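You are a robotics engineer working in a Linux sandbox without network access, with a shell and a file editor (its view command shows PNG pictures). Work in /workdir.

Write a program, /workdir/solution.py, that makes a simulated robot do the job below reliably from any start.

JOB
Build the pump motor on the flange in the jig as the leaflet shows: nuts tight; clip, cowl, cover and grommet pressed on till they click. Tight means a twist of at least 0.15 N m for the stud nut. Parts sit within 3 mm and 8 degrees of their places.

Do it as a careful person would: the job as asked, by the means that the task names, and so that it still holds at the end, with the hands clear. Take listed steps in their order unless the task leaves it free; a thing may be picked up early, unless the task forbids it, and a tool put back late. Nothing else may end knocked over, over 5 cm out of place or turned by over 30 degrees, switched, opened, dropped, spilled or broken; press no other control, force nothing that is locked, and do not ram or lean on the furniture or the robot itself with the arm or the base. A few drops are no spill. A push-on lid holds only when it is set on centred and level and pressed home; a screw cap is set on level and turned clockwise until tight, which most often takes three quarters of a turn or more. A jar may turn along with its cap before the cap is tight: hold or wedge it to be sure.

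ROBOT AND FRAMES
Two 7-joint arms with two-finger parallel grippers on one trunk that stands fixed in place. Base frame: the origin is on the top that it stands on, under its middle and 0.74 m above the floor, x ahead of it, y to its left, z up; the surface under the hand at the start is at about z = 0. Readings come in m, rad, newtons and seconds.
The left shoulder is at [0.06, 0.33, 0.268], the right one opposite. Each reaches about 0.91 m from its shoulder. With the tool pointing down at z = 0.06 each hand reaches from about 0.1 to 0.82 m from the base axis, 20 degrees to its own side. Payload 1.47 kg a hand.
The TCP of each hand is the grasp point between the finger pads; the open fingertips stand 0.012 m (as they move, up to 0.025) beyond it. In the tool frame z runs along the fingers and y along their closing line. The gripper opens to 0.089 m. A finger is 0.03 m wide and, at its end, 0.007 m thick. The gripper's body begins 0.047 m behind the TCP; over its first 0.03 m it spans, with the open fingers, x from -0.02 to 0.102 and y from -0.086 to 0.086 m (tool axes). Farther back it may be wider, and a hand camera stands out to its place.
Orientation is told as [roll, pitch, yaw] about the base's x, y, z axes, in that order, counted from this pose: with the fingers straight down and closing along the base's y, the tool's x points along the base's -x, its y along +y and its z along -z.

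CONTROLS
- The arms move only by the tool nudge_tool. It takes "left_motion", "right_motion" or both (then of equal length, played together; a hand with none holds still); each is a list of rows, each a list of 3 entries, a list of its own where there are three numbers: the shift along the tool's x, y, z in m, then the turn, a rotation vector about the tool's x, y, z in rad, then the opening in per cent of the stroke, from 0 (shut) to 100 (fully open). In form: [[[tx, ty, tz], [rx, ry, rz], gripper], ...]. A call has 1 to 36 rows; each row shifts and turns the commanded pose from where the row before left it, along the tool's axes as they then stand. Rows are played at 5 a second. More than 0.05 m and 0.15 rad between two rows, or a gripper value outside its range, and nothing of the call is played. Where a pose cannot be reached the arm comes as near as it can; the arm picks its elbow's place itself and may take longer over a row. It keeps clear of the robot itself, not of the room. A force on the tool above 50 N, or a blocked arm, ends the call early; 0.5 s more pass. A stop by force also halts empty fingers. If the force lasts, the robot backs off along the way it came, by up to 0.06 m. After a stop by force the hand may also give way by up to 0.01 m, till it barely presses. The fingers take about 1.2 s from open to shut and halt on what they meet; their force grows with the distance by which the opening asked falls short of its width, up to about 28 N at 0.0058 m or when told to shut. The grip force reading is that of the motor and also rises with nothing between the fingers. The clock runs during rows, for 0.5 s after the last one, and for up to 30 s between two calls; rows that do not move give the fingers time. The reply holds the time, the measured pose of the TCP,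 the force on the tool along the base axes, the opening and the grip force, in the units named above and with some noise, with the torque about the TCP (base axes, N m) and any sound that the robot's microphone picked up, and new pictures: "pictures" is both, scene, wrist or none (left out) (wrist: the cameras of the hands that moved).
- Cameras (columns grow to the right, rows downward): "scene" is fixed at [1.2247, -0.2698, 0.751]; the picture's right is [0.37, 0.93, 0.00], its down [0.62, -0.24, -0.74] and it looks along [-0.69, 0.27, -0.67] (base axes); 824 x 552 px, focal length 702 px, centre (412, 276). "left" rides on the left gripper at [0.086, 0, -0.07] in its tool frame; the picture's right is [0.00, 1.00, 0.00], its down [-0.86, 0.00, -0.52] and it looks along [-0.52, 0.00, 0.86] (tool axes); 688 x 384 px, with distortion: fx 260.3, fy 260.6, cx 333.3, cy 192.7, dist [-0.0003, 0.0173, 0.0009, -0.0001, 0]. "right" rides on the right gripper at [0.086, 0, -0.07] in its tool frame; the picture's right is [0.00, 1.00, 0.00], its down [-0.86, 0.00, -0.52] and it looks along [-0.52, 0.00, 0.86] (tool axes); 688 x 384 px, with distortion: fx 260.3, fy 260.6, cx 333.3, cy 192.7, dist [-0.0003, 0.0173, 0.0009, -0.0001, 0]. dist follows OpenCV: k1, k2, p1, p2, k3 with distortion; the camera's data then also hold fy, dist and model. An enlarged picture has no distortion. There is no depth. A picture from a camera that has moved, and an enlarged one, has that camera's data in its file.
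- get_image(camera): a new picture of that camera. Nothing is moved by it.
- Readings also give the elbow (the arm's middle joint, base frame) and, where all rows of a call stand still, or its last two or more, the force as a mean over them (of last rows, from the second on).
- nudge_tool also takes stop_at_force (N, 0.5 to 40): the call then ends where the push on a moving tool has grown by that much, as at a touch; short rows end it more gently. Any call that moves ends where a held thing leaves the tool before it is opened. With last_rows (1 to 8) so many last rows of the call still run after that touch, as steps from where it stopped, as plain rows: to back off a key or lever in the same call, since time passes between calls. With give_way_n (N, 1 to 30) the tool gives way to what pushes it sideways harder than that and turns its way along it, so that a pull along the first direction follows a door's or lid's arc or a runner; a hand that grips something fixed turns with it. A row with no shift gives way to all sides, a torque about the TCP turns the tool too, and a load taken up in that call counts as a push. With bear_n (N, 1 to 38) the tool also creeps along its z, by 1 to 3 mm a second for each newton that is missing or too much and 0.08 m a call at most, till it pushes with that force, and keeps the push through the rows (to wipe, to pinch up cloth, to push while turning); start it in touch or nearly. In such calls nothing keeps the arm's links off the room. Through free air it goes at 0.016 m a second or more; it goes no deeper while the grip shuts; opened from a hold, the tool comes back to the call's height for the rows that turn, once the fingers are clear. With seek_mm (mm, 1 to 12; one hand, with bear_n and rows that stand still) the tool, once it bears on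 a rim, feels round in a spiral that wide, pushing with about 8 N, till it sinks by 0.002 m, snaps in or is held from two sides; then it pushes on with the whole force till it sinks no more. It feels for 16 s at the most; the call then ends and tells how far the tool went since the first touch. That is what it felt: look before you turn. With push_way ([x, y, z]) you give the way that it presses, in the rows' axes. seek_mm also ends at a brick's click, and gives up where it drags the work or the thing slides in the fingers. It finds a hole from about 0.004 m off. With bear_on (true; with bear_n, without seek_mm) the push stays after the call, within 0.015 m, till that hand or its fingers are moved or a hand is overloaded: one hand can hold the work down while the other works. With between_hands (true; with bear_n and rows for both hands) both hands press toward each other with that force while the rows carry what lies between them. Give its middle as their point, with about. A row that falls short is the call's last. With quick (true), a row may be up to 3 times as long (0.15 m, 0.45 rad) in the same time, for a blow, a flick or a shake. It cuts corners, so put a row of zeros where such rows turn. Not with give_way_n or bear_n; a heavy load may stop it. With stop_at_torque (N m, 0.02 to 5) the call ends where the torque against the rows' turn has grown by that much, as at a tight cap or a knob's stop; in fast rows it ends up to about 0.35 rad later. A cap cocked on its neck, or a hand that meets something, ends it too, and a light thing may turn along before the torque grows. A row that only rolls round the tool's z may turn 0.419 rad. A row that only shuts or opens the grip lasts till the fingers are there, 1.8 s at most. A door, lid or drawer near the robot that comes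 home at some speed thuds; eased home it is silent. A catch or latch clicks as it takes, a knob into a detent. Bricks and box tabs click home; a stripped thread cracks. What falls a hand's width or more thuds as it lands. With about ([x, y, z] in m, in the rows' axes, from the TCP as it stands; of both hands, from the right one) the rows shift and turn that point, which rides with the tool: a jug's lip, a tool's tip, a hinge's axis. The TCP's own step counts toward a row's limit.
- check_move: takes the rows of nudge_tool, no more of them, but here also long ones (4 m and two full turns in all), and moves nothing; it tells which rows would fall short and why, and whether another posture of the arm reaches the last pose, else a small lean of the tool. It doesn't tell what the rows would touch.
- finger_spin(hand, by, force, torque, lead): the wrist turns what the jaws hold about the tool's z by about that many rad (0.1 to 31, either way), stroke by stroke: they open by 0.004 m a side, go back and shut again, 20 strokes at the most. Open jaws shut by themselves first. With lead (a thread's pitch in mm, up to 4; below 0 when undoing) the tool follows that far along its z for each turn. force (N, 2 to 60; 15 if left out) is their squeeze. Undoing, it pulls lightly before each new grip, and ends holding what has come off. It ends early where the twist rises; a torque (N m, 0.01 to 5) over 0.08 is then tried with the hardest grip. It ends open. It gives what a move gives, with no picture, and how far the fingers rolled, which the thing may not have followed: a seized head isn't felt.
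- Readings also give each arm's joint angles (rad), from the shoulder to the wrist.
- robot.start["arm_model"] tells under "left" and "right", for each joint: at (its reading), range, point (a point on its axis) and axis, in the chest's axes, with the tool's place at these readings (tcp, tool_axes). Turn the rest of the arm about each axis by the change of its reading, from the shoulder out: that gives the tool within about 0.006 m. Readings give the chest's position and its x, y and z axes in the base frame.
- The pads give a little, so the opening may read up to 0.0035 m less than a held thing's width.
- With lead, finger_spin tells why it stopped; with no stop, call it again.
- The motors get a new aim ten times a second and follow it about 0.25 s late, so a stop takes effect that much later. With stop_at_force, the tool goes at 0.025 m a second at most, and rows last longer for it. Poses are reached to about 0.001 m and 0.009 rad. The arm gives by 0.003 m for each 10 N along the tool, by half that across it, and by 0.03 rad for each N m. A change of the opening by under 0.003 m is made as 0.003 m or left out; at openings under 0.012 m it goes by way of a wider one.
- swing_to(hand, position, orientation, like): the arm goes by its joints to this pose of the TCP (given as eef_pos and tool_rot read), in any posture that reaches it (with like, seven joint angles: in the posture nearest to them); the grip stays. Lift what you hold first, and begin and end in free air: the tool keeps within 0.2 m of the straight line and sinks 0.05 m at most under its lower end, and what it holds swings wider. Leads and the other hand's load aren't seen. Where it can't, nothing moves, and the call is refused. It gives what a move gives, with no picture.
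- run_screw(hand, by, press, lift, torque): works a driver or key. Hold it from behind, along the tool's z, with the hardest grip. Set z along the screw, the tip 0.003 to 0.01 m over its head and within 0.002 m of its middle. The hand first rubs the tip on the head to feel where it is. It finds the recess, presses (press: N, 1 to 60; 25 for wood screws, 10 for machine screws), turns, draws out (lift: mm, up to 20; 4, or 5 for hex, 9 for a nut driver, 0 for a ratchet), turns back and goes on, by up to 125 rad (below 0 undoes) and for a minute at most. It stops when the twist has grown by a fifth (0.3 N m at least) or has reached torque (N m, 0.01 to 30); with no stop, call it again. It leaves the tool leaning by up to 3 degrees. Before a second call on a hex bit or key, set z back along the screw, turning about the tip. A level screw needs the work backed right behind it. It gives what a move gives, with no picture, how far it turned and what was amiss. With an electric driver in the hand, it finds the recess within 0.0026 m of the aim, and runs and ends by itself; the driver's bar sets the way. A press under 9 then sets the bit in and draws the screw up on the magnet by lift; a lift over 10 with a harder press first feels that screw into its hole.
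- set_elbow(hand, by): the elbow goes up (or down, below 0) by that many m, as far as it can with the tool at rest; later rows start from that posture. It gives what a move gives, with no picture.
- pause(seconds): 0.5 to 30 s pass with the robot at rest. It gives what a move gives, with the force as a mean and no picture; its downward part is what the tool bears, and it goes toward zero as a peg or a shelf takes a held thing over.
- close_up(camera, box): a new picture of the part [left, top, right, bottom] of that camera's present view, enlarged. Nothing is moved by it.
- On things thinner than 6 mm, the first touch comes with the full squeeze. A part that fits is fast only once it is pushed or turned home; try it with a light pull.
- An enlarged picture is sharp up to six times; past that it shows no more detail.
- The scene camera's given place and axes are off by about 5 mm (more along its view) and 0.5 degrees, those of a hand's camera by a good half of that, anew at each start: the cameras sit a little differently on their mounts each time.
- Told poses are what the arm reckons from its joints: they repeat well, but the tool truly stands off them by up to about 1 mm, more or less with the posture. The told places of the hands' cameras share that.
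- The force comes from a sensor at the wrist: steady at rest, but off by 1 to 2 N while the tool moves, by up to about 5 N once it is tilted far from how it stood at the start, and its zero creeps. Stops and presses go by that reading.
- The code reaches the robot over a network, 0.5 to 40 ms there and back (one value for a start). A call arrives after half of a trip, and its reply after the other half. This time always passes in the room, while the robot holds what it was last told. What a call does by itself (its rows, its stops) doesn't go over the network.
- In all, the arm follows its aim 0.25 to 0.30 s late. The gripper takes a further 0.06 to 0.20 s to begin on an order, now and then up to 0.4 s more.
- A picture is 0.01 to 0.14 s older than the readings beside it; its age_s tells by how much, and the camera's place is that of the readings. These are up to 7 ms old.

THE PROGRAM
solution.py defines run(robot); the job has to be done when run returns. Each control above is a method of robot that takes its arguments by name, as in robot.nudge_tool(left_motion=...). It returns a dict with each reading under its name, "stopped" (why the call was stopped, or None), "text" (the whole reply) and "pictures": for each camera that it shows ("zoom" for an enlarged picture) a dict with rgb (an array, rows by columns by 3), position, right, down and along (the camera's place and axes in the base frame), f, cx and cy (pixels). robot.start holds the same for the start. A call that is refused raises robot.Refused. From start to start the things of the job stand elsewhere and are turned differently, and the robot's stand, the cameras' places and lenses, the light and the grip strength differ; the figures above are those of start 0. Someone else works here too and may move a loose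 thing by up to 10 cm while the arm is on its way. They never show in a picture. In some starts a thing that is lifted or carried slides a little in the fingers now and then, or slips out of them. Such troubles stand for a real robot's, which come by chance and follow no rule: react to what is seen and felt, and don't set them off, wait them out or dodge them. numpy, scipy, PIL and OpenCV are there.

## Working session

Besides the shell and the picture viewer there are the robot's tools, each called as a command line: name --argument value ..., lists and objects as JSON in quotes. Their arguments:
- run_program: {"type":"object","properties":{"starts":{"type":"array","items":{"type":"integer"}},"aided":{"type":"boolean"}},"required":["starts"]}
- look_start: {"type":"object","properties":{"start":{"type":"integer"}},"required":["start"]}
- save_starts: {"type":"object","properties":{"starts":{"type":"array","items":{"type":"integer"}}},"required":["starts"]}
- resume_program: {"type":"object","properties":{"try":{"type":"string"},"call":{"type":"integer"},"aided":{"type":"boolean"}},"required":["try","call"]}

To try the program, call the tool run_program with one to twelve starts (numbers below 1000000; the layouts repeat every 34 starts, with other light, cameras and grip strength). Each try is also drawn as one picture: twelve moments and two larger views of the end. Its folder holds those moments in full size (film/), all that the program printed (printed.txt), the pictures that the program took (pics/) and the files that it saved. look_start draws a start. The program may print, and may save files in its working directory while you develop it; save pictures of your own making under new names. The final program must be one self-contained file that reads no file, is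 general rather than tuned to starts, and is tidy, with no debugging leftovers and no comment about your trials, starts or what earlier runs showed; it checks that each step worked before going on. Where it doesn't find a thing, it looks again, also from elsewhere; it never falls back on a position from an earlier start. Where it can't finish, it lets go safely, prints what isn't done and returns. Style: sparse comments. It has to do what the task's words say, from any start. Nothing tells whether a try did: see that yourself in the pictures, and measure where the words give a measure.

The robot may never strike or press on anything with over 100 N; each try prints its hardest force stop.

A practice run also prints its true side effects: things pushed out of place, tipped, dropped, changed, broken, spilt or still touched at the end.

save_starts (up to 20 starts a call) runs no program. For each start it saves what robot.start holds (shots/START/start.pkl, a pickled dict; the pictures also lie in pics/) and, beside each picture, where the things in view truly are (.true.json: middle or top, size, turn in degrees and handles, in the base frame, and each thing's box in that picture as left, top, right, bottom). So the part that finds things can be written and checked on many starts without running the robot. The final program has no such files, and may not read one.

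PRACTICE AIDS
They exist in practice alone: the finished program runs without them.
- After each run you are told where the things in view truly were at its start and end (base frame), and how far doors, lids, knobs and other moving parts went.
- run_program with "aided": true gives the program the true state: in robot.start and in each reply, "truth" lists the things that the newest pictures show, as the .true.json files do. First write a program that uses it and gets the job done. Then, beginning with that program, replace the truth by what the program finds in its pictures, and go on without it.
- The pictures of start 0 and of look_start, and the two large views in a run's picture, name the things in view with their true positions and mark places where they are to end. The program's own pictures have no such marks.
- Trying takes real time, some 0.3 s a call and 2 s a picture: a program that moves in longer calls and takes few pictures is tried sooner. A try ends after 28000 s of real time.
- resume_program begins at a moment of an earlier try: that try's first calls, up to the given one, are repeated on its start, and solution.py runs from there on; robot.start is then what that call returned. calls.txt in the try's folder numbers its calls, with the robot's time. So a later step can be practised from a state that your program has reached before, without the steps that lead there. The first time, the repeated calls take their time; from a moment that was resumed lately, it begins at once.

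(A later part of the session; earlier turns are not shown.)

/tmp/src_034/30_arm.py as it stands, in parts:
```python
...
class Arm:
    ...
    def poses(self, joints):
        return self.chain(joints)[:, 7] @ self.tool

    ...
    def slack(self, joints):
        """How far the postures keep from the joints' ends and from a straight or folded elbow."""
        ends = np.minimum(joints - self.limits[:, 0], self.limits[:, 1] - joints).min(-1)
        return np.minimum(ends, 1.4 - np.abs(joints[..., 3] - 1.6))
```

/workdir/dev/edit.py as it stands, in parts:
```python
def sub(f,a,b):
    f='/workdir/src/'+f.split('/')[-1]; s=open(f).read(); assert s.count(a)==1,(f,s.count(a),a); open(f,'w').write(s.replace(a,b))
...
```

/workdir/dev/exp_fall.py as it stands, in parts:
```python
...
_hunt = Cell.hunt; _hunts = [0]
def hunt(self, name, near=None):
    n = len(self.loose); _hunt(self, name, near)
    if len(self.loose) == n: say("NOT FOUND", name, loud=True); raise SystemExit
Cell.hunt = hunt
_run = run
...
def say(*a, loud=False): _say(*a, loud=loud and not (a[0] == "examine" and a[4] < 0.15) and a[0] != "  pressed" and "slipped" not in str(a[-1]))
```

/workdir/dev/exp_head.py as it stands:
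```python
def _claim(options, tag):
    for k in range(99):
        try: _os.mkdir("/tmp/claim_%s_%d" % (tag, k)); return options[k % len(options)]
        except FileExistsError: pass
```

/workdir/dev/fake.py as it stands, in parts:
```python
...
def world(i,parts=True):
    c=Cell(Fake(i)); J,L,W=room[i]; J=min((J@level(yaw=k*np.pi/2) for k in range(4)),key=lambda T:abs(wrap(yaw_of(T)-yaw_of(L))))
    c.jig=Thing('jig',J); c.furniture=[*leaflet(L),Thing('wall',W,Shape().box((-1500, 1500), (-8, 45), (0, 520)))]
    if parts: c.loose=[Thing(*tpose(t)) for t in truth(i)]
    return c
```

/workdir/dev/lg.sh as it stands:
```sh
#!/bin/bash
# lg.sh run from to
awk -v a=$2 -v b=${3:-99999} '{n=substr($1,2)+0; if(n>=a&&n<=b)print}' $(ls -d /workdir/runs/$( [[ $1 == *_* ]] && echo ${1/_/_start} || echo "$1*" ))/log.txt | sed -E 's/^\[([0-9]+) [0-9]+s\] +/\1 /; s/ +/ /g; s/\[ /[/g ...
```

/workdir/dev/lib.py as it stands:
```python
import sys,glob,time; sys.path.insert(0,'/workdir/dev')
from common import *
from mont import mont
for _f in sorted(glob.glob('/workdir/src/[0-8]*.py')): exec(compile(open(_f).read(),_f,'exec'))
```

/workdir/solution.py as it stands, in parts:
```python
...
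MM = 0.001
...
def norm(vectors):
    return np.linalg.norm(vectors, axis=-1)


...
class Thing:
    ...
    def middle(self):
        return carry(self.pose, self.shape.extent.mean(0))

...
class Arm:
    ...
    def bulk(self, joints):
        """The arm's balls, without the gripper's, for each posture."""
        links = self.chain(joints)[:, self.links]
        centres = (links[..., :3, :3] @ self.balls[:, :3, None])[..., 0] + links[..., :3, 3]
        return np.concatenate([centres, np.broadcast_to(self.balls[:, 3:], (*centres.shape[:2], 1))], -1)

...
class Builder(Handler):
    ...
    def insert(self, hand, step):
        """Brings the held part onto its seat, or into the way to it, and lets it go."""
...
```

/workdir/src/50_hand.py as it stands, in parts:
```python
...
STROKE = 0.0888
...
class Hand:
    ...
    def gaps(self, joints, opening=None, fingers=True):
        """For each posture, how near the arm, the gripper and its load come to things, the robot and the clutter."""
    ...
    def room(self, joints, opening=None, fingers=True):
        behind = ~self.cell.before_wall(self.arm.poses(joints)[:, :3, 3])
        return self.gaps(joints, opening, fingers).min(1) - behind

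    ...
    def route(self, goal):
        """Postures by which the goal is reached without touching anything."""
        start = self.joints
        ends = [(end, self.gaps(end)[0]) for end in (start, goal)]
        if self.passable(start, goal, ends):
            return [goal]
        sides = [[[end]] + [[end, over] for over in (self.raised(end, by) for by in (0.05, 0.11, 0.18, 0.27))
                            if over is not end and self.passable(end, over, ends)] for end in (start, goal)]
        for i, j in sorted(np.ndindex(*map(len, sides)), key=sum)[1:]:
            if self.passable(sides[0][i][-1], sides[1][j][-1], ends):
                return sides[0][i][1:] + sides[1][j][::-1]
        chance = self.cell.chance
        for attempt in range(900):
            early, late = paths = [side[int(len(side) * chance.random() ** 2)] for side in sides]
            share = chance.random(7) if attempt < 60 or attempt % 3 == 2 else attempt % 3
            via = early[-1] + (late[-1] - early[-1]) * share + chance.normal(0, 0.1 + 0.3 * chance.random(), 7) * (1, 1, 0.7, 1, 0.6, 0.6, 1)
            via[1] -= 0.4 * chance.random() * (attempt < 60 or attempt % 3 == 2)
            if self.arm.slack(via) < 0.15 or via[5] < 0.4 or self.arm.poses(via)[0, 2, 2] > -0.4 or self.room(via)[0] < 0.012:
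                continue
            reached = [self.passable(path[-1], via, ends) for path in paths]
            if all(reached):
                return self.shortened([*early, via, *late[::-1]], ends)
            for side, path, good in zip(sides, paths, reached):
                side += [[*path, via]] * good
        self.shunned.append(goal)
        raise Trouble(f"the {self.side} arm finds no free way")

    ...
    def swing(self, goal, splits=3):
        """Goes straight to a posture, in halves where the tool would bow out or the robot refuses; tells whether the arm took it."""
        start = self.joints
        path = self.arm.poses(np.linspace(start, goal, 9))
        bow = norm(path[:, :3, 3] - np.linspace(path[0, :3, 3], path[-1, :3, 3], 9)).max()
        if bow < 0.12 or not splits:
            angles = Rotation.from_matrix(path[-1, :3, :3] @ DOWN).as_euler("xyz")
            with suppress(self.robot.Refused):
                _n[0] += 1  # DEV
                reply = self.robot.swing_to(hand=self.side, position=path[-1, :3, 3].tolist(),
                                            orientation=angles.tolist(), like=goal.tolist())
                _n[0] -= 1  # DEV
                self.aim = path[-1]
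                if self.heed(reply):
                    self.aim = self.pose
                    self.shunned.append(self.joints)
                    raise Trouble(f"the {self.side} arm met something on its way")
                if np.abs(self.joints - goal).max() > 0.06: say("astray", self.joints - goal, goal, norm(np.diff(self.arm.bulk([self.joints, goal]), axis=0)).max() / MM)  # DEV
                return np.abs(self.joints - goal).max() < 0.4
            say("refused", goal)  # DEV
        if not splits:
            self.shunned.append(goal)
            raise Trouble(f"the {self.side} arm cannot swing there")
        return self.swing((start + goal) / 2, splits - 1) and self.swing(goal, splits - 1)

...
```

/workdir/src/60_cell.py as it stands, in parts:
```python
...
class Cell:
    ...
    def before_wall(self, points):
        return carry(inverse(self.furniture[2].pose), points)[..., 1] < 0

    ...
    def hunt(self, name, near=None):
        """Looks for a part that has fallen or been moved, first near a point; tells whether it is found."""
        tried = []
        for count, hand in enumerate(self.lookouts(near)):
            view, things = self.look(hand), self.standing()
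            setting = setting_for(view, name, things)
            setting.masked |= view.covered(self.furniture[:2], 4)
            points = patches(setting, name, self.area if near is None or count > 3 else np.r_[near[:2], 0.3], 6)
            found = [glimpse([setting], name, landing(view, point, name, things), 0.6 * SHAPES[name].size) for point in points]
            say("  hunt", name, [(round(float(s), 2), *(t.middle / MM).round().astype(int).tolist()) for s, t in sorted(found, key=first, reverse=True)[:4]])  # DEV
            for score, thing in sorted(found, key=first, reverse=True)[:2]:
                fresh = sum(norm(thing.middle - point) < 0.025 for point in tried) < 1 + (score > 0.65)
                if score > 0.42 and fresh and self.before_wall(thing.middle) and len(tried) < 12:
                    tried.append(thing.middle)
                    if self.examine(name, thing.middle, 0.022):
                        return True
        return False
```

```bash
cd /workdir; python3 - <<'E'
s=open('dev/exp_fall.py').read()
s=s.replace('''    n = len(self.loose); _hunt(self, name, near)
    if len(self.loose) == n: say("NOT FOUND", name, loud=True); raise SystemExit
''','''    if not _hunt(self, name, near): say("NOT FOUND", name, loud=True); raise SystemExit
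    return True
''')
open('dev/exp_fall.py','w').write(s)
E
W=170 dev/lg.sh 038_45 296 318 | sed -E 's/ err .*//' | grep -v hunt; cd dev; python3 - <<'E'
from fake import *
np.set_printoptions(precision=3,suppress=True,linewidth=160)
c=world(11); h=c.hands[0]; print(h.arm.limits.T)
for q in ([2.21,-1.08,0,2.2,-0.08,1.68,-0.24],[2.07,-1.35,-0.04,2.31,-0.1,1.54,-0.76],[2.46,-1.66,0.08,2.45,-0.37,1.54,-0.77]):
    q=np.array(q); print(h.arm.poses(q)[0,:3,2:].T.ravel(), h.gaps(q,STROKE), h.arm.slack(q))
E
```

```text
296 r t 441.8 p [-295.2 -114.5 85.7]
296 astray [-0.1 0. 0.1 -0. -0.02 0. 0.01] [2.69 0.14 0. 2.3 -0.28 0.86 -0.79] 8.53
297 examine bearing [-263.39 -95.61 1.96] score 0.08 [-288.12 -107.03 15.17] lean 60.56 bottom 1.89
298 r t 453.4 p [-90.2 -171.9 437.9]
298 astray [-0.09 -0. 0.04 0. 0.04 -0.01 -0.06] [2.45 -0.8 -0.01 2.09 -0.1 1.82 0.33] 20.84
299 refused [2.07 -1.35 -0.04 2.31 -0.1 1.54 -0.76]
300 r t 454.9 p [-40.8 -161.5 465.2]
300 astray [-0.07 -0. 0.02 0. 0.03 -0. -0.05] [2.21 -1.08 -0. 2.2 -0.08 1.68 -0.24] 17.92
301 r t 458.0 p [9.5 -164.8 490.5]
301 astray [-1.98 0.04 0.01 -0.14 0.93 0.75 -1.38] [2.07 -1.35 -0.04 2.31 -0.1 1.54 -0.76] 494.27
302 r t 459.7 p [287.4 -338.2 306.9]
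303 r t 461.4 p [205. -528.3 87.1]
305 r t 463.3 p [164.3 -561. 86.8]
307 r t 466.5 p [192.8 -513.6 141.]
308 r t 467.5 p [192.4 -513.7 91.]
309 examine bearing [168.79 -523.98 3.77] score 0.02 [155.81 -537.75 13.1] lean 90.56 bottom 0.06
310 r t 475.8 p [388.5 -105.8 300.]
312 r t 480.1 p [100.7 -63.4 447.7]
313 r t 484.4 p [17.5 -204.3 494.]
313 astray [-1.18 0.55 -0.22 -0.34 -2.33 -2.95 2.07] [2.46 -1.66 0.08 2.45 -0.37 1.54 -0.77] 334.87
314 r t 487.0 p [-211.1 -96.9 617.8]
314 astray [0.42 0. -0.02 -0.21 -1.16 0.26 1.12] [2.02 -0.91 -0.08 2.39 -1.59 -0.48 -0.15] 102.22
315 r t 489.4 p [-359.5 -56.5 419.9]
315 astray [-0.08 0. 0.06 -0. 0. -0.04 0.01] [2.52 -0.48 -0.05 2.4 -1.6 0.11 -0.47] 10.53
316 r t 491.8 p [-277. -111.5 85.]
318 r t 494.2 p [-259.2 -69.1 89.6]
318 astray [0.06 0. -0.06 -0. -0. -0. 0.] [2.37 -0.03 0. 2.6 0.9 0.48 -1.76] 5.3
[[-3.054 -2.025 -3.054 -0.052 -3.054 -1.658 -3.054]
 [ 3.054  2.059  3.054  3.159  3.054  3.107  3.054]]
[-0.135 -0.315 -0.939 -0.04   0.162  0.465] [[0.05  0.05  0.065 0.423 0.185 0.194 1.   ]] 0.7999999999999998
[-0.22  -0.558 -0.8    0.009  0.165  0.491] [[0.05  0.017 0.065 0.443 0.169 0.136 1.   ]] 0.6745799999999997
[-0.262 -0.748 -0.609  0.019  0.204  0.494] [[ 0.05  -0.005  0.065  0.489  0.141  0.063  1.   ]] 0.3645799999999999
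```

```bash
cd /workdir; python3 - <<'E'
import sys; sys.path.insert(0,'dev')
from edit import *
sub('50_hand.py','''.max() > 0.06: say("astray", self.joints - goal, goal, norm(np.diff(self.arm.bulk([self.joints, goal]), axis=0)).max() / MM)''','''.max() > 0.2: say("astray", self.joints - goal, goal, loud=True)''')
sub('50_hand.py','''return np.abs(self.joints - goal).max() < 0.4''','''return np.abs(self.joints - goal).max() < 0.3''')
sub('50_hand.py','''            if self.arm.slack(via) < 0.15 or via[5] < 0.4 or self.arm.poses(via)[0, 2, 2] > -0.4 or self.room(via)[0] < 0.012:
''','''            awkward = self.arm.slack(via) < 0.15 or via[1] < -1.1 or via[5] < 0.4 or self.arm.poses(via)[0, 2, 2] > -0.4
            if awkward or self.room(via)[0] < 0.012:
''')
sub('60_cell.py','''                if score > 0.42 and fresh and self.before_wall(thing.middle) and len(tried) < 12:''','''                if score > 0.42 and fresh and self.before_wall(thing.middle) and thing.middle[0] > -0.05 and len(tried) < 12:''')
E
rm -rf /tmp/claim_*; dev/build.sh && (cat dev/exp_head.py; echo "FIRST, LAST = _claim([(2,7),(5,11),(10,14),(14,18),(0,5),(11,18)], 'a')"; cat dev/exp_fall.py) >> solution.py; python3 -m py_compile solution.py; cd dev; timeout 500 python3 t7.py 6 2>&1 | tail -12 | cut -c1-200
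```

```text
2452 solution.py
6 26s 77 ['bearing t15', 'clip t30', 'cowl:move[ 0.87 -0.03] t45 w60/20', 'connector t15', 'grommet:none']
```

run_program --starts '[40,41,43,52,38,36]' --aided true

```text
start 40: the program ran to its end; ended at 2289 s after 1242 calls; force stops 0; side effects: none; picture: runs/039_start40/film.png
truly, at the start (base frame, m): motor bearing middle [0.127, 0.018, 0.004], turned -93.0 degrees; motor stator middle [0.268, 0.042, 0.03], turned -114.0 degrees; motor rotor middle [0.05, 0.156, 0.066], turned 108.0 degrees; motor bearing middle [0.525, -0.041, 0.004], turned -172.0 degrees; bearing spacer middle [0.577, 0.17, 0.004], turned -41.0 degrees; rear shield middle [0.445, 0.156, 0.011], turned 142.0 degrees; dust seal middle [0.547, -0.086, 0.004], turned 145.0 degrees; motor fan middle [0.444, -0.219, 0.006], turned -99.0 degrees; motor capacitor middle [0.292, -0.068, 0.019], turned -160.0 degrees; connector block middle [0.408, 0.059, 0.018], turned 65.0 degrees; stud nut middle [0.669, 0.044, 0.007], turned -63.0 degrees; stud nut middle [0.307, 0.169, 0.007], turned 147.0 degrees; stud nut middle [0.658, -0.109, 0.007], turned -26.0 degrees; fan clip middle [0.856, 0.259, 0.006], turned -16.0 degrees; motor cowl middle [0.868, -0.03, 0.023], turned 172.0 degrees; box cover middle [0.676, 0.181, 0.013], turned 122.0 degrees
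truly, at the end (base frame, m): motor stator middle [0.5, 0.031, 0.072], turned -1.0 degrees; motor bearing middle [0.501, 0.05, 0.046], turned -127.0 degrees; bearing spacer middle [0.501, 0.049, 0.108], turned -101.0 degrees; rear shield middle [0.501, 0.062, 0.106], turned 0.0 degrees; dust seal middle [0.5, 0.05, 0.12], turned 173.0 degrees; motor fan middle [0.501, 0.05, 0.13], turned -79.0 degrees; motor capacitor middle [0.49, -0.005, 0.082], turned 168.0 degrees; connector block middle [0.511, -0.005, 0.081], turned -1.0 degrees; stud nut middle [0.546, 0.05, 0.115], turned -79.0 degrees; stud nut middle [0.501, 0.096, 0.115], turned 40.0 degrees; stud nut middle [0.454, 0.05, 0.115], turned -47.0 degrees; fan clip middle [0.501, 0.05, 0.143], turned 63.0 degrees; motor cowl middle [0.501, 0.05, 0.131], turned 144.0 degrees; box cover middle [0.5, -0.005, 0.099], turned 179.0 degrees; cable grommet middle [0.5, -0.005, 0.114], turned -147.0 degrees; pump motor leaflet middle [0.562, 0.379, 0.133], turned 0.0 degrees
 2099s] examine clip [352.39  -1.61   7.11] score 0.5 [352.69  -2.91   9.34] lean 90.83 bottom 0.27
[617 2099s] shift clip left tilt 8.33 18 6.0
[630 2121s] set down clip [335.73   7.92  24.08] lean 16.89 
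[672 2216s] shift cowl right tilt 44.69 60 20
[688 2237s] set down cowl [ 521.62 -149.5    44.28] lean 0.0 
[710 2275s] DROP cowl 0
[721 2322s] examine cowl [500.45  51.21 141.43] score 0.56 [500.93  50.37 129.5 ] lean 179.96 bottom 106.48
[721 2325s] shift cowl right tilt 44.97 60 23.0
[736 2366s] set down cowl [ 479.11 -156.65   39.21] lean 77.35 
[751 2405s] examine cowl [ 488.2  -175.14   22.13] score 0.73 [ 489.65 -174.25   30.09] lean 90.06 bottom 0.07
[751 2405s] shift cowl right tilt 37.56 60 23.0
[764 2430s] set down cowl [ 503.98 -206.26   28.48] lean 0.0 
[824 2553s] DROP connector 26
[844 2675s] examine connector [ 520.8  -132.21    4.1 ] score 0.63 [ 523.37 -129.93    7.52] lean 90.06 bottom 0.95
[844 2676s] shift connector right tilt 7.44 20 18.77
[857 2710s] set down connector [ 505.01 -141.14   31.17] lean 77.35 
[874 2763s] examine connector [ 511.56 -129.14    0.29] score 0.54 [ 510.85 -130.94    7.68] lean 89.63 bottom 1.05
[874 2763s] shift connector right tilt 14.63 20 18.77
[887 2793s] set down connector [ 507.76 -164.37   29.2 ] lean 11.46 
[964 3083s] DROP capacitor 0
[981 3127s] examine capacitor [491.1   -4.25  92.59] score 0.66 [495.49  -3.92 102.63] lean 37.9 bottom 81.73
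[981 3138s] shift capacitor right tilt 9.16 20.5 18.7
[997 3178s] set down capacitor [ 454.39 -119.24   31.57] lean 0.0 
[1052 3277s] DROP cover 0
[1082 3488s]   felt cover 91.82
[1082 3488s] TROUBLE the cover is not home
[1093 3542s] examine cover [500.42  -3.1  100.06] score 0.53 [500.09  -7.45  96.72] lean 154.71 bottom 81.83
[1093 3543s] shift cover left tilt 12.23 51.2 12.5
[1097 3566s] TROUBLE the cover is not where it was
[1107 3616s] examine cover [500.42  -3.1  100.06] score 0.54 [499.65  -7.56  96.45] lean 154.72 bottom 81.56
[1107 3617s] shift cover right tilt 62.78 51.2 12.5
[1124 3665s] set down cover [ 474.58 -121.12   30.56] lean 77.35 
[1141 3723s] examine cover [ 474.29 -116.08   13.11] score 0.63 [ 471.68 -115.7    16.67] lean 89.54 bottom 0.03
[1141 3723s] shift cover right tilt 52.04 51.2 12.5
[1155 3758s] set down cover [ 465.72 -124.28   25.94] lean 0.0 
[1217 3890s] DROP grommet 0
[1231 3925s] examine grommet [500.22  -4.48 115.85] score 0.64 [499.56  -4.68 116.07] lean 0.6 bottom 107.92
The pump motor is built.
[1242 3973s] END 2288.8

start 41: the program ran to its end; ended at 899 s after 654 calls; force stops 0; side effects: none; picture: runs/039_start41/film.png
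truly, at the start (base frame, m): motor bearing middle [0.564, -0.097, 0.004], turned -50.0 degrees; motor stator middle [0.266, 0.114, 0.03], turned 147.0 degrees; motor rotor middle [0.33, 0.002, 0.066], turned 148.0 degrees; motor bearing middle [0.383, -0.21, 0.004], turned -131.0 degrees; bearing spacer middle [0.397, -0.11, 0.004], turned -79.0 degrees; rear shield middle [0.712, 0.169, 0.01], turned 29.0 degrees; dust seal middle [0.116, -0.022, 0.004], turned -141.0 degrees; motor fan middle [0.722, -0.054, 0.006], turned -158.0 degrees; motor capacitor middle [0.285, -0.12, 0.019], turned -18.0 degrees; connector block middle [0.408, -0.017, 0.018], turned 117.0 degrees; stud nut middle [0.37, -0.063, 0.007], turned -165.0 degrees; stud nut middle [0.587, 0.081, 0.007], turned 82.0 degrees; stud nut middle [0.611, 0.135, 0.007], turned -120.0 degrees; fan clip middle [0.617, -0.143, 0.006], turned -176.0 degrees; motor cowl middle [0.847, 0.274, 0.023], turned -176.0 degrees; box cover middle [0.852, -0.072, 0.013], turned 130.0 degrees
truly, at the end (base frame, m): motor bearing middle [0.5, 0.05, 0.046], turned -20.0 degrees; motor stator middle [0.5, 0.031, 0.072], turned 0.0 degrees; motor rotor middle [0.501, 0.05, 0.078], turned 129.0 degrees; motor bearing middle [0.501, 0.05, 0.143], turned -110.0 degrees; bearing spacer middle [0.397, -0.11, 0.004], turned -79.0 degrees; rear shield middle [0.712, 0.169, 0.01], turned 29.0 degrees; dust seal middle [0.116, -0.022, 0.004], turned -141.0 degrees; motor fan middle [0.722, -0.054, 0.006], turned -158.0 degrees; motor capacitor middle [0.285, -0.12, 0.019], turned -18.0 degrees; connector block middle [0.408, -0.017, 0.018], turned 117.0 degrees; stud nut middle [0.37, -0.063, 0.007], turned -165.0 degrees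; stud nut middle [0.587, 0.081, 0.007], turned 82.0 degrees; stud nut middle [0.611, 0.135, 0.007], turned -120.0 degrees; fan clip middle [0.617, -0.143, 0.006], turned -176.0 degrees; motor cowl middle [0.847, 0.274, 0.023], turned -176.0 degrees; box cover middle [0.852, -0.072, 0.013], turned 130.0 degrees
   -0.01 -0.    0.01] [ 1.65  0.   -1.5   1.7   0.    1.44  1.57]
[266 538s] examine rotor [501.44  50.76  88.33] score 0.36 [498.94  56.04 108.39] lean 87.98 bottom 91.56
[266 543s] shift rotor left tilt 27.98 32.4 59
[282 570s] set down rotor [249.61   1.43  62.95] lean 0.0 
[295 596s] examine rotor [269.64   8.06  17.05] score 0.34 [269.54   6.83  14.11] lean 89.87 bottom -1.94
[295 596s] shift rotor right tilt 37.37 32.4 59
[311 619s] set down rotor [256.3   14.23  68.39] lean 0.0 
[341 648s] astray [-0.32  0.    0.33  0.   -0.01 -0.    0.01] [ 0.83  0.04  0.    1.88 -0.    1.22 -1.93]
[346 670s] examine rotor [401.66  24.84  18.  ] score 0.43 [418.3   23.9   33.35] lean 62.96 bottom -0.93
[346 670s] shift rotor right tilt 2.96 32.4 59
[359 696s] set down rotor [249.68  35.96  61.  ] lean 0.0 
[372 715s] TROUBLE the rotor is not where it was
[380 739s] examine rotor [243.86 -54.02  18.  ] score 0.48 [242.24 -57.08  16.54] lean 90.0 bottom 0.54
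[380 740s] shift rotor left tilt 37.5 32.4 59
[395 768s] set down rotor [261.86  32.03  69.4 ] lean 0.0 
[454 867s] DROP upper bearing 0
[465 898s] examine bearing [500.7   50.54 110.5 ] score 0.69 [500.44  49.83 143.9 ] lean 16.58 bottom 136.37
[465 898s] shift bearing right tilt 9.08 26 4.0
[479 926s] TROUBLE the bearing is stuck
[480 927s] shift bearing right tilt 9.68 26 4.0
[494 949s] TROUBLE the bearing is stuck
[495 950s] shift bearing right tilt 24.21 26 4.0
[509 967s] TROUBLE the bearing is stuck
[510 968s] shift bearing right tilt 1.75 26 4.0
[524 984s] TROUBLE the bearing is stuck
[526 986s] shift bearing right tilt 16.68 26 4.0
[540 1003s] TROUBLE the bearing is stuck
[542 1004s] shift bearing right tilt 16.51 26 4.0
[555 1023s] TROUBLE the bearing is stuck
[557 1025s] shift bearing right tilt 4.22 26 4.0
[570 1043s] TROUBLE the bearing is stuck
[572 1045s] shift bearing right tilt 23.99 26 4.0
[586 1065s] TROUBLE the bearing is stuck
[587 1066s] shift bearing right tilt 15.6 26 4.0
[600 1083s] TROUBLE the bearing is stuck
[601 1084s] shift bearing right tilt 15.2 26 4.0
[614 1101s] TROUBLE the bearing is stuck
[616 1102s] shift bearing right tilt 8.41 26 4.0
[629 1118s] TROUBLE the bearing is stuck
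[630 1119s] shift bearing right tilt 16.07 26 4.0
[643 1136s] TROUBLE the bearing is stuck
[644 1138s] shift bearing right tilt 16.68 26 4.0
[652 1150s] TROUBLE the fingers missed the bearing
Stopped: the fingers missed the bearing. Not done: upper bearing, spacer, shield, first nut.
[654 1152s] END 899.3

start 43: the program ran to its end; ended at 1842 s after 1046 calls; force stops 0; side effects: none; picture: runs/039_start43/film.png
truly, at the start (base frame, m): motor bearing middle [0.361, 0.095, 0.004], turned -37.0 degrees; motor stator middle [0.2, 0.212, 0.03], turned 9.0 degrees; motor rotor middle [0.352, -0.127, 0.066], turned 173.0 degrees; motor bearing middle [0.591, -0.02, 0.004], turned 102.0 degrees; bearing spacer middle [0.292, 0.18, 0.004], turned -82.0 degrees; rear shield middle [0.661, 0.151, 0.01], turned -168.0 degrees; dust seal middle [0.457, -0.066, 0.004], turned -67.0 degrees; motor fan middle [0.891, 0.098, 0.006], turned 38.0 degrees; motor capacitor middle [0.367, -0.063, 0.019], turned -20.0 degrees; connector block middle [0.232, -0.04, 0.018], turned 161.0 degrees; stud nut middle [0.464, -0.218, 0.007], turned -174.0 degrees; stud nut middle [0.397, -0.203, 0.007], turned 102.0 degrees; stud nut middle [0.45, 0.166, 0.007], turned 162.0 degrees; fan clip middle [0.464, -0.17, 0.006], turned -134.0 degrees; motor cowl middle [0.692, 0.021, 0.023], turned -134.0 degrees; box cover middle [0.751, -0.149, 0.013], turned -1.0 degrees
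truly, at the end (base frame, m): motor bearing middle [0.5, 0.05, 0.046], turned -8.0 degrees; motor stator middle [0.5, 0.031, 0.072], turned 0.0 degrees; motor rotor middle [0.5, 0.05, 0.078], turned 128.0 degrees; motor bearing middle [0.5, 0.05, 0.1], turned 132.0 degrees; bearing spacer middle [0.501, 0.05, 0.108], turned -83.0 degrees; rear shield middle [0.5, 0.063, 0.106], turned 0.0 degrees; dust seal middle [0.5, 0.05, 0.12], turned -56.0 degrees; motor fan middle [0.5, 0.05, 0.13], turned -22.0 degrees; motor capacitor middle [0.491, -0.004, 0.082], turned -42.0 degrees; connector block middle [0.512, -0.005, 0.081], turned 0.0 degrees; stud nut middle [0.454, 0.05, 0.115], turned 158.0 degrees; stud nut middle [0.5, 0.096, 0.115], turned 95.0 degrees; stud nut middle [0.546, 0.05, 0.115], turned 157.0 degrees; fan clip middle [0.5, 0.05, 0.143], turned -89.0 degrees; motor cowl middle [0.5, 0.05, 0.131], turned -119.0 degrees; box cover middle [0.5, -0.004, 0.099], turned 0.0 degrees
[71 89s] survey []
[76 97s] TROUBLE the bearing is not where it was
[86 118s] examine bearing [635.97 -88.99   5.28] score 0.63 [635.31 -89.29   4.86] lean 0.23 bottom 0.8
[498 1812s] shift fan left tilt 44.69 48.5 1.8
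[512 1826s] set down fan [646.64 178.38  27.41] lean 0.0 
[637 2063s] DROP connector 24
[659 2171s] examine connector [477.09 -61.93   5.21] score 0.65 [478.29 -60.28   7.28] lean 89.89 bottom 0.74
[659 2171s] shift connector left tilt 52.39 20 18.77
[673 2208s] set down connector [313.99   6.92  30.15] lean 0.0 
[730 2314s] DROP capacitor 0
[744 2355s] examine capacitor [490.55  -4.92  92.51] score 0.62 [495.03   7.03 109.07] lean 0.41 bottom 90.3
[744 2365s] shift capacitor left tilt 7.41 20.5 18.7
[759 2406s] set down capacitor [319.14 -34.61  36.04] lean 0.0 
[816 2511s] DROP cover 0
[830 2573s] examine cover [499.94  -4.81  99.97] score 0.61 [499.25  -4.6   94.09] lean 178.8 bottom 81.42
[830 2574s] shift cover right tilt 37.59 51.2 12.5
[846 2622s] set down cover [ 480.98 -147.17   31.05] lean 77.35 
[864 2697s] examine cover [ 467.72 -153.63   13.2 ] score 0.61 [ 468.42 -155.31   17.05] lean 89.46 bottom 0.38
[864 2697s] shift cover right tilt 51.96 51.2 12.5
[878 2736s] set down cover [ 449.98 -160.51   26.01] lean 0.0 
[938 2862s] DROP grommet 0
[952 2896s] examine grommet [500.12  -4.86 115.93] score 0.65 [500.07  -4.48 119.84] lean 142.6 bottom 109.71
[952 2899s] shift grommet right tilt 22.6 18 8.1
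[967 2931s] set down grommet [ 474.39 -124.94   31.67] lean 77.35 
[979 2951s] astray [ 0.24 -0.   -0.25 -0.   -0.01 -0.    0.01] [-0.27 -0.01  0.    2.7  -0.62  0.    0.63]
[983 2965s] astray [-0.35 -0.    0.35  0.    0.01 -0.01 -0.  ] [ 0.76 -0.02  0.    2.56 -1.45  0.72  2.29]
[990 2986s] examine grommet [ 499.31 -129.61    3.67] score 0.69 [ 484.81 -126.77    9.13] lean 90.55 bottom 0.08
[990 2986s] shift grommet right tilt 8.05 18 8.1
[1003 3008s] set down grommet [ 482.97 -138.22   24.36] lean 17.76 
The pump motor is built.
[1046 3093s] END 1841.9

start 52: the program ran to its end; ended at 1573 s after 872 calls; force stops 0; side effects: none; picture: runs/039_start52/film.png
truly, at the start (base frame, m): motor bearing middle [0.616, -0.134, 0.004], turned -23.0 degrees; motor stator middle [0.271, 0.076, 0.03], turned 4.0 degrees; motor rotor middle [0.536, 0.201, 0.066], turned -138.0 degrees; motor bearing middle [0.39, 0.11, 0.004], turned 98.0 degrees; bearing spacer middle [0.367, 0.194, 0.004], turned -28.0 degrees; rear shield middle [0.735, 0.259, 0.01], turned -170.0 degrees; dust seal middle [0.472, -0.111, 0.004], turned 99.0 degrees; motor fan middle [0.875, 0.085, 0.006], turned 71.0 degrees; motor capacitor middle [0.185, 0.036, 0.019], turned 7.0 degrees; connector block middle [0.513, 0.14, 0.018], turned 32.0 degrees; stud nut middle [0.41, -0.094, 0.007], turned 117.0 degrees; stud nut middle [0.304, -0.068, 0.007], turned 105.0 degrees; stud nut middle [0.606, 0.069, 0.007], turned -147.0 degrees; fan clip middle [0.464, -0.054, 0.006], turned -41.0 degrees; motor cowl middle [0.696, 0.026, 0.023], turned 70.0 degrees; box cover middle [0.683, -0.127, 0.013], turned -18.0 degrees
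truly, at the end (base frame, m): motor bearing middle [0.5, 0.05, 0.1], turned -24.0 degrees; motor stator middle [0.5, 0.03, 0.072], turned 0.0 degrees; motor rotor middle [0.5, 0.049, 0.078], turned -168.0 degrees; motor bearing middle [0.5, 0.049, 0.046], turned 128.0 degrees; bearing spacer middle [0.5, 0.05, 0.108], turned 18.0 degrees; rear shield middle [0.5, 0.062, 0.106], turned 0.0 degrees; dust seal middle [0.472, -0.111, 0.004], turned 99.0 degrees; motor fan middle [0.875, 0.085, 0.006], turned 71.0 degrees; motor capacitor middle [0.185, 0.036, 0.019], turned 7.0 degrees; connector block middle [0.513, 0.14, 0.018], turned 32.0 degrees; stud nut middle [0.546, 0.05, 0.115], turned 85.0 degrees; stud nut middle [0.454, 0.05, 0.115], turned 79.0 degrees; stud nut middle [0.564, 0.197, 0.007], turned -86.0 degrees; fan clip middle [0.464, -0.054, 0.006], turned -41.0 degrees; motor cowl middle [0.696, 0.026, 0.023], turned 70.0 degrees; box cover middle [0.683, -0.127, 0.013], turned -18.0 degrees
lean 131.78 
[532 1690s] examine nut [571.58 201.36  11.58] score 0.67 [562.28 206.32   7.75] lean 179.64 bottom 0.68
[532 1691s] shift nut left tilt 7.81 22.2 9
[545 1710s] set down nut [570.33 205.48  28.37] lean 131.78 
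[562 1743s] examine nut [585.52 185.5    7.22] score 0.6 [585.31 186.34   7.57] lean 179.74 bottom 0.52
[562 1743s] shift nut left tilt 7.32 22.2 9
[575 1762s] set down nut [583.22 200.73  27.73] lean 131.78 
[592 1798s] examine nut [566.84 199.63  10.93] score 0.66 [559.67 198.66   7.45] lean 179.74 bottom 0.4
[592 1799s] shift nut left tilt 37.27 22.2 9
[605 1820s] set down nut [568.37 201.88  31.63] lean 131.78 
[623 1856s] examine nut [591.54 195.47   7.84] score 0.61 [591.8  195.     7.21] lean 179.73 bottom 0.16
[623 1857s] shift nut left tilt 22.31 22.2 9
[646 1902s] examine nut [591.86 194.11   7.4 ] score 0.63 [593.13 194.02   7.51] lean 179.68 bottom 0.45
[646 1902s] shift nut left tilt 7.19 22.2 9
[659 1924s] set down nut [606.92 202.73  28.78] lean 131.77 
[676 1962s] examine nut [593.37 198.17   9.71] score 0.65 [585.8  194.84   7.46] lean 179.01 bottom 0.27
[676 1963s] shift nut left tilt 6.55 22.2 9
[689 1983s] set down nut [582.53 201.83  28.05] lean 131.78 
[706 2023s] examine nut [567.62 197.69   7.54] score 0.65 [562.07 195.23   7.33] lean 179.58 bottom 0.25
[706 2024s] shift nut left tilt 22.08 22.2 9
[730 2070s] examine nut [561.85 196.38   8.11] score 0.62 [562.12 195.96   7.43] lean 179.8 bottom 0.39
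[730 2072s] shift nut left tilt 7.4 22.2 9
[743 2095s] set down nut [585.53 202.38  27.54] lean 131.78 
[760 2132s] examine nut [571.01 198.83   9.72] score 0.65 [561.36 197.47   7.29] lean 179.36 bottom 0.17
[760 2134s] shift nut left tilt 7.2 22.2 9
[773 2161s] set down nut [584.83 204.61  27.53] lean 131.78 
[790 2199s] examine nut [570.66 197.1   11.27] score 0.65 [562.7  192.01   8.02] lean 179.39 bottom 0.9
[790 2200s] shift nut left tilt 7.94 22.2 9
[803 2222s] set down nut [582.81 196.9   28.92] lean 131.78 
[820 2259s] examine nut [569.43 202.36  10.16] score 0.64 [560.32 204.6    7.73] lean 179.4 bottom 0.61
[820 2259s] shift nut left tilt 7.22 22.2 9
[833 2280s] set down nut [582.73 203.75  27.66] lean 131.77 
[850 2321s] examine nut [568.06 197.25   9.3 ] score 0.62 [561.  193.6   7.9] lean 179.44 bottom 0.8
[850 2322s] shift nut left tilt 7.11 22.2 9
[863 2345s] set down nut [582.86 202.87  27.84] lean 131.77 
Stopped: the nut slipped out of the left hand. Not done: third nut, seal.
[872 2360s] END 1572.7

start 38: the program ran to its end; ended at 629 s after 485 calls; force stops 0; side effects: none; picture: runs/039_start38/film.png
truly, at the start (base frame, m): motor bearing middle [0.271, -0.2, 0.004], turned -172.0 degrees; motor stator middle [0.219, -0.003, 0.03], turned -16.0 degrees; motor rotor middle [0.241, 0.141, 0.066], turned -146.0 degrees; motor bearing middle [0.131, 0.092, 0.004], turned 66.0 degrees; bearing spacer middle [0.162, 0.138, 0.004], turned -8.0 degrees; rear shield middle [0.466, -0.231, 0.01], turned 135.0 degrees; dust seal middle [0.475, -0.041, 0.004], turned 44.0 degrees; motor fan middle [0.536, -0.101, 0.006], turned 68.0 degrees; motor capacitor middle [0.292, -0.137, 0.019], turned -6.0 degrees; connector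 block middle [0.341, 0.173, 0.018], turned 87.0 degrees; stud nut middle [0.409, 0.008, 0.007], turned -32.0 degrees; stud nut middle [0.511, 0.021, 0.007], turned -118.0 degrees; stud nut middle [0.362, 0.019, 0.007], turned -130.0 degrees; fan clip middle [0.353, -0.29, 0.006], turned -121.0 degrees; motor cowl middle [0.418, -0.379, 0.023], turned 73.0 degrees; box cover middle [0.614, -0.366, 0.013], turned -56.0 degrees
truly, at the end (base frame, m): motor bearing middle [0.389, -0.106, 0.046], turned -143.0 degrees; motor stator middle [0.376, -0.12, 0.072], turned -45.0 degrees; motor rotor middle [0.389, -0.106, 0.078], turned -85.0 degrees; motor bearing middle [0.389, -0.106, 0.1], turned 6.0 degrees; bearing spacer middle [0.389, -0.106, 0.108], turned 152.0 degrees; rear shield middle [0.466, -0.231, 0.01], turned 135.0 degrees; dust seal middle [0.475, -0.041, 0.004], turned 44.0 degrees; motor fan middle [0.536, -0.101, 0.006], turned 68.0 degrees; motor capacitor middle [0.292, -0.137, 0.019], turned -6.0 degrees; connector block middle [0.341, 0.173, 0.018], turned 87.0 degrees; stud nut middle [0.409, 0.008, 0.007], turned -32.0 degrees; stud nut middle [0.511, 0.021, 0.007], turned -118.0 degrees; stud nut middle [0.362, 0.019, 0.007], turned -130.0 degrees; fan clip middle [0.353, -0.29, 0.006], turned -121.0 degrees; motor cowl middle [0.418, -0.379, 0.023], turned 73.0 degrees; box cover middle [0.614, -0.366, 0.013], turned -56.0 degrees
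[65 78s] survey []
[82 95s] DROP lower bearing 12
[94 119s] examine bearing [ 388.96 -105.37   47.5 ] score 0.5 [388.94 -95.07  51.27] lean 0.17 bottom 47.23
[94 121s] shift bearing left tilt 0.17 26 4.0
[109 141s] set down bearing [ 200.38 -150.05   25.78] lean 0.0 
[167 207s] DROP stator 0
[180 308s] examine stator [ 375.98 -119.35   82.69] score 0.46 [ 376.01 -119.22   72.07] lean 0.19 bottom 41.93
[204 347s] DROP rotor 8
[219 382s] examine rotor [ 389.06 -106.26   88.69] score 0.43 [394.77 -98.74 112.69] lean 20.58 bottom 49.23
[219 384s] shift rotor left tilt 1.92 32.4 59
[234 411s] set down rotor [194.99 -30.59  78.18] lean 0.0 
[293 478s] DROP upper bearing 0
[304 504s] examine bearing [ 389.28 -106.22  111.  ] score 0.56 [ 388.39 -105.57  142.77] lean 12.71 bottom 136.01
[304 505s] shift bearing right tilt 11.04 26 4.0
[318 525s] TROUBLE the bearing is stuck
[320 527s] shift bearing right tilt 12.35 26 4.0
[333 541s] TROUBLE the bearing is stuck
[334 542s] shift bearing right tilt 19.14 26 4.0
[347 555s] TROUBLE the bearing is stuck
[349 557s] shift bearing right tilt 19.28 26 4.0
[362 569s] TROUBLE the bearing is stuck
[404 624s] DROP spacer 30
[415 635s] astray [-0.24 -0.    0.24 -0.    0.   -0.   -0.  ] [ 0.83 -0.02  0.    1.81 -0.18  1.52 -0.79]
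[426 665s] examine spacer [ 452.85 -123.04   45.53] score 0.75 [ 454.22 -123.96   47.41] lean 7.21 bottom 42.31
[426 668s] shift spacer right tilt 7.21 18 4.0
[441 695s] set down spacer [277.69   2.25  25.88] lean 0.0 
The pump motor is built.
[485 773s] END 629.5

start 36: the program ran to its end; ended at 1739 s after 730 calls; force stops 0; side effects: none; picture: runs/039_start36/film.png
truly, at the start (base frame, m): motor bearing middle [0.402, 0.093, 0.004], turned 90.0 degrees; motor stator middle [0.539, -0.085, 0.03], turned -94.0 degrees; motor rotor middle [0.208, -0.041, 0.066], turned 169.0 degrees; motor bearing middle [0.456, -0.043, 0.004], turned -76.0 degrees; bearing spacer middle [0.27, -0.146, 0.004], turned 95.0 degrees; rear shield middle [0.49, -0.309, 0.01], turned 162.0 degrees; dust seal middle [0.382, -0.057, 0.004], turned -114.0 degrees; motor fan middle [0.152, -0.154, 0.006], turned -88.0 degrees; motor capacitor middle [0.518, 0.073, 0.019], turned -15.0 degrees; connector block middle [0.499, 0.248, 0.018], turned -144.0 degrees; stud nut middle [0.302, 0.165, 0.007], turned -118.0 degrees; stud nut middle [0.235, -0.102, 0.007], turned 10.0 degrees; stud nut middle [0.316, -0.27, 0.007], turned 138.0 degrees; fan clip middle [0.215, -0.202, 0.006], turned 82.0 degrees; motor cowl middle [0.577, -0.441, 0.023], turned -136.0 degrees; box cover middle [0.378, -0.325, 0.013], turned -107.0 degrees
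truly, at the end (base frame, m): motor bearing middle [0.4, -0.15, 0.1], turned 32.0 degrees; motor stator middle [0.38, -0.15, 0.072], turned -90.0 degrees; motor rotor middle [0.4, -0.15, 0.078], turned 140.0 degrees; motor bearing middle [0.4, -0.15, 0.046], turned -121.0 degrees; bearing spacer middle [0.4, -0.15, 0.108], turned 81.0 degrees; rear shield middle [0.412, -0.15, 0.106], turned -90.0 degrees; dust seal middle [0.379, -0.113, 0.046], turned 3.0 degrees; motor fan middle [0.152, -0.154, 0.006], turned -88.0 degrees; motor capacitor middle [0.518, 0.073, 0.019], turned -15.0 degrees; connector block middle [0.499, 0.248, 0.018], turned -144.0 degrees; stud nut middle [0.446, -0.15, 0.115], turned -136.0 degrees; stud nut middle [0.4, -0.104, 0.115], turned 37.0 degrees; stud nut middle [0.4, -0.196, 0.115], turned -169.0 degrees; fan clip middle [0.215, -0.202, 0.006], turned 82.0 degrees; motor cowl middle [0.577, -0.441, 0.023], turned -136.0 degrees; box cover middle [0.378, -0.325, 0.013], turned -107.0 degrees
[73 89s] survey []
[327 420s] examine nut [ 316.06 -269.99    8.82] score 0.69 [ 316.33 -270.8     7.51] lean 0.69 bottom 0.42
[485 1660s] DROP seal 8
[506 1706s] examine seal [ 384.7  -110.46   42.01] score 0.6 [ 379.46 -112.8    46.34] lean 0.05 bottom 42.33
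[506 1743s] TROUBLE no hand can get at the seal
[524 1802s] examine seal [ 384.37 -110.74   41.98] score 0.49 [ 379.5  -112.93   46.5 ] lean 0.43 bottom 42.42
[524 1843s] TROUBLE no hand can get at the seal
[540 1897s] examine seal [ 381.42 -113.35   45.22] score 0.6 [ 379.19 -112.8    46.52] lean 0.4 bottom 42.45
[540 1936s] TROUBLE no hand can get at the seal
[559 2001s] examine seal [ 380.95 -114.85   44.04] score 0.62 [ 379.4  -112.69   46.65] lean 0.14 bottom 42.63
[559 2046s] TROUBLE no hand can get at the seal
[580 2111s] examine seal [ 380.66 -113.53   44.35] score 0.61 [ 379.54 -112.83   46.16] lean 0.26 bottom 42.11
[580 2154s] TROUBLE no hand can get at the seal
[599 2217s] examine seal [ 379.34 -113.34   43.05] score 0.6 [ 379.51 -112.54   46.02] lean 0.91 bottom 41.86
[599 2254s] TROUBLE no hand can get at the seal
[617 2326s] examine seal [ 384.06 -111.14   42.19] score 0.52 [ 379.66 -112.37   46.58] lean 0.5 bottom 42.49
[617 2366s] TROUBLE no hand can get at the seal
[636 2433s] examine seal [ 380.11 -114.52   43.38] score 0.64 [ 379.38 -112.68   46.5 ] lean 0.21 bottom 42.47
[636 2469s] TROUBLE no hand can get at the seal
[655 2534s] examine seal [ 380.28 -113.84   43.08] score 0.64 [ 379.57 -112.73   46.12] lean 0.11 bottom 42.1
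[655 2573s] TROUBLE no hand can get at the seal
[673 2634s] examine seal [ 380.38 -114.66   44.67] score 0.65 [ 379.35 -112.93   46.98] lean 0.12 bottom 42.96
[673 2688s] TROUBLE no hand can get at the seal
[691 2755s] examine seal [ 379.44 -113.31   44.33] score 0.54 [ 379.32 -112.51   46.08] lean 1.51 bottom 41.82
[691 2790s] TROUBLE no hand can get at the seal
[707 2836s] astray [-0.24  0.    0.24 -0.   -0.01  0.    0.01] [ 1.04  0.01  0.    2.06 -0.2   0.88 -2.38]
[709 2850s] examine seal [ 380.25 -113.8    45.3 ] score 0.57 [ 379.2  -112.67   46.19] lean 0.18 bottom 42.15
[709 2888s] TROUBLE no hand can get at the seal
[728 2945s] examine seal [ 380.48 -113.55   44.35] score 0.52 [ 379.23 -112.63   45.92] lean 2.08 bottom 41.56
[728 2980s] TROUBLE no hand can get at the seal
Stopped: no hand can get at the seal. Not done: seal, fan, clip, cowl.
[730 3000s] END 1739.3
```

```bash
cd /workdir; for ab in "276 286" "305 316" "353 364" "389 399"; do W=150 dev/lg.sh 039_41 $ab | grep -E "held|slide|set down|confirm|TOUCH|TROUBLE|thud" | sed -E 's/ T \[.*\]//'; echo; done; for r in 40 52; do grep -E "DROP|examine" runs/039_start$r/printed.txt | grep -A1 DROP | grep -v "^--" | head -10 | sed -E 's/ +/ /g; s/examine [a-z]+ \[[^]]*\]//' | cut -c1-110; done
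```

```text
276 held rotor 0.54 0 [-0.65 -0.39 0.9] [0.07 -0.37 0.12]
281 held rotor 0.59 0 [0.28 0.28 -0.22] [-0.02 0.2 -0.03]
281 slide 1.14 swing 0.15
282 set down rotor [249.61 1.43 62.95] lean 0.0 
284 l t 402.6 p [312.7 -20.6 154.7] err [63.1 -22.05 -24.25] a [-39.4 -1.3 3.1] F [-1.4 -0.5 -0.7] w 0.0/17N heard: thud stopped 
285 TROUBLE the rotor slipped out of the left hand

307 held rotor 0.48 0 [-0.07 1.09 -2.45] [-0.39 -0.19 -0.51]
310 held rotor 0.61 0 [-0.41 -0.22 -0.92] [0.03 -0.43 0.04]
310 slide 2.88 swing 1.13
311 set down rotor [256.3 14.23 68.39] lean 0.0 

355 held rotor 0.56 0 [-0.36 -0.74 -0.55] [0.52 -1.34 -0.93]
358 held rotor 0.55 0 [0.18 -0.01 0.12] [0. -0.13 -0.01]
358 slide 1.99 swing 1.57
359 set down rotor [249.68 35.96 61.] lean 0.0 

391 held rotor 0.62 0 [0.01 -0.09 -0.46] [0.04 -0.33 0.05]
394 held rotor 0.54 0 [-0.1 -0.04 -0.19] [-0.09 -0.16 -0.13]
394 slide 1.23 swing 0.52
395 set down rotor [261.86 32.03 69.4] lean 0.0 

[526 1804s] DROP fan 0
[537 1846s]  score 0.51 [501.38 50.86 130.14] lean 1.13 bottom 123.66
[563 1918s] DROP clip 0
[583 1975s]  score 0.63 [463.51 -0.45 48.34] lean 179.92 bottom 42.33
[710 2275s] DROP cowl 0
[721 2322s]  score 0.56 [500.93 50.37 129.5 ] lean 179.96 bottom 106.48
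[824 2553s] DROP connector 26
[844 2675s]  score 0.63 [ 523.37 -129.93 7.52] lean 90.06 bottom 0.95
[964 3083s] DROP capacitor 0
[981 3127s]  score 0.66 [495.49 -3.92 102.63] lean 37.9 bottom 81.73
[314 548s] DROP shield 3
[327 624s]  score 0.54 [499.48 61.79 106.98] lean 1.53 bottom 96.61
[353 672s] DROP first nut 5
[374 725s]  score 0.6 [588.68 82.56 7.76] lean 179.16 bottom 0.59
[430 1073s] DROP second nut 0
[443 1108s]  score 0.79 [452.94 49.02 120.48] lean 0.13 bottom 113.47
```

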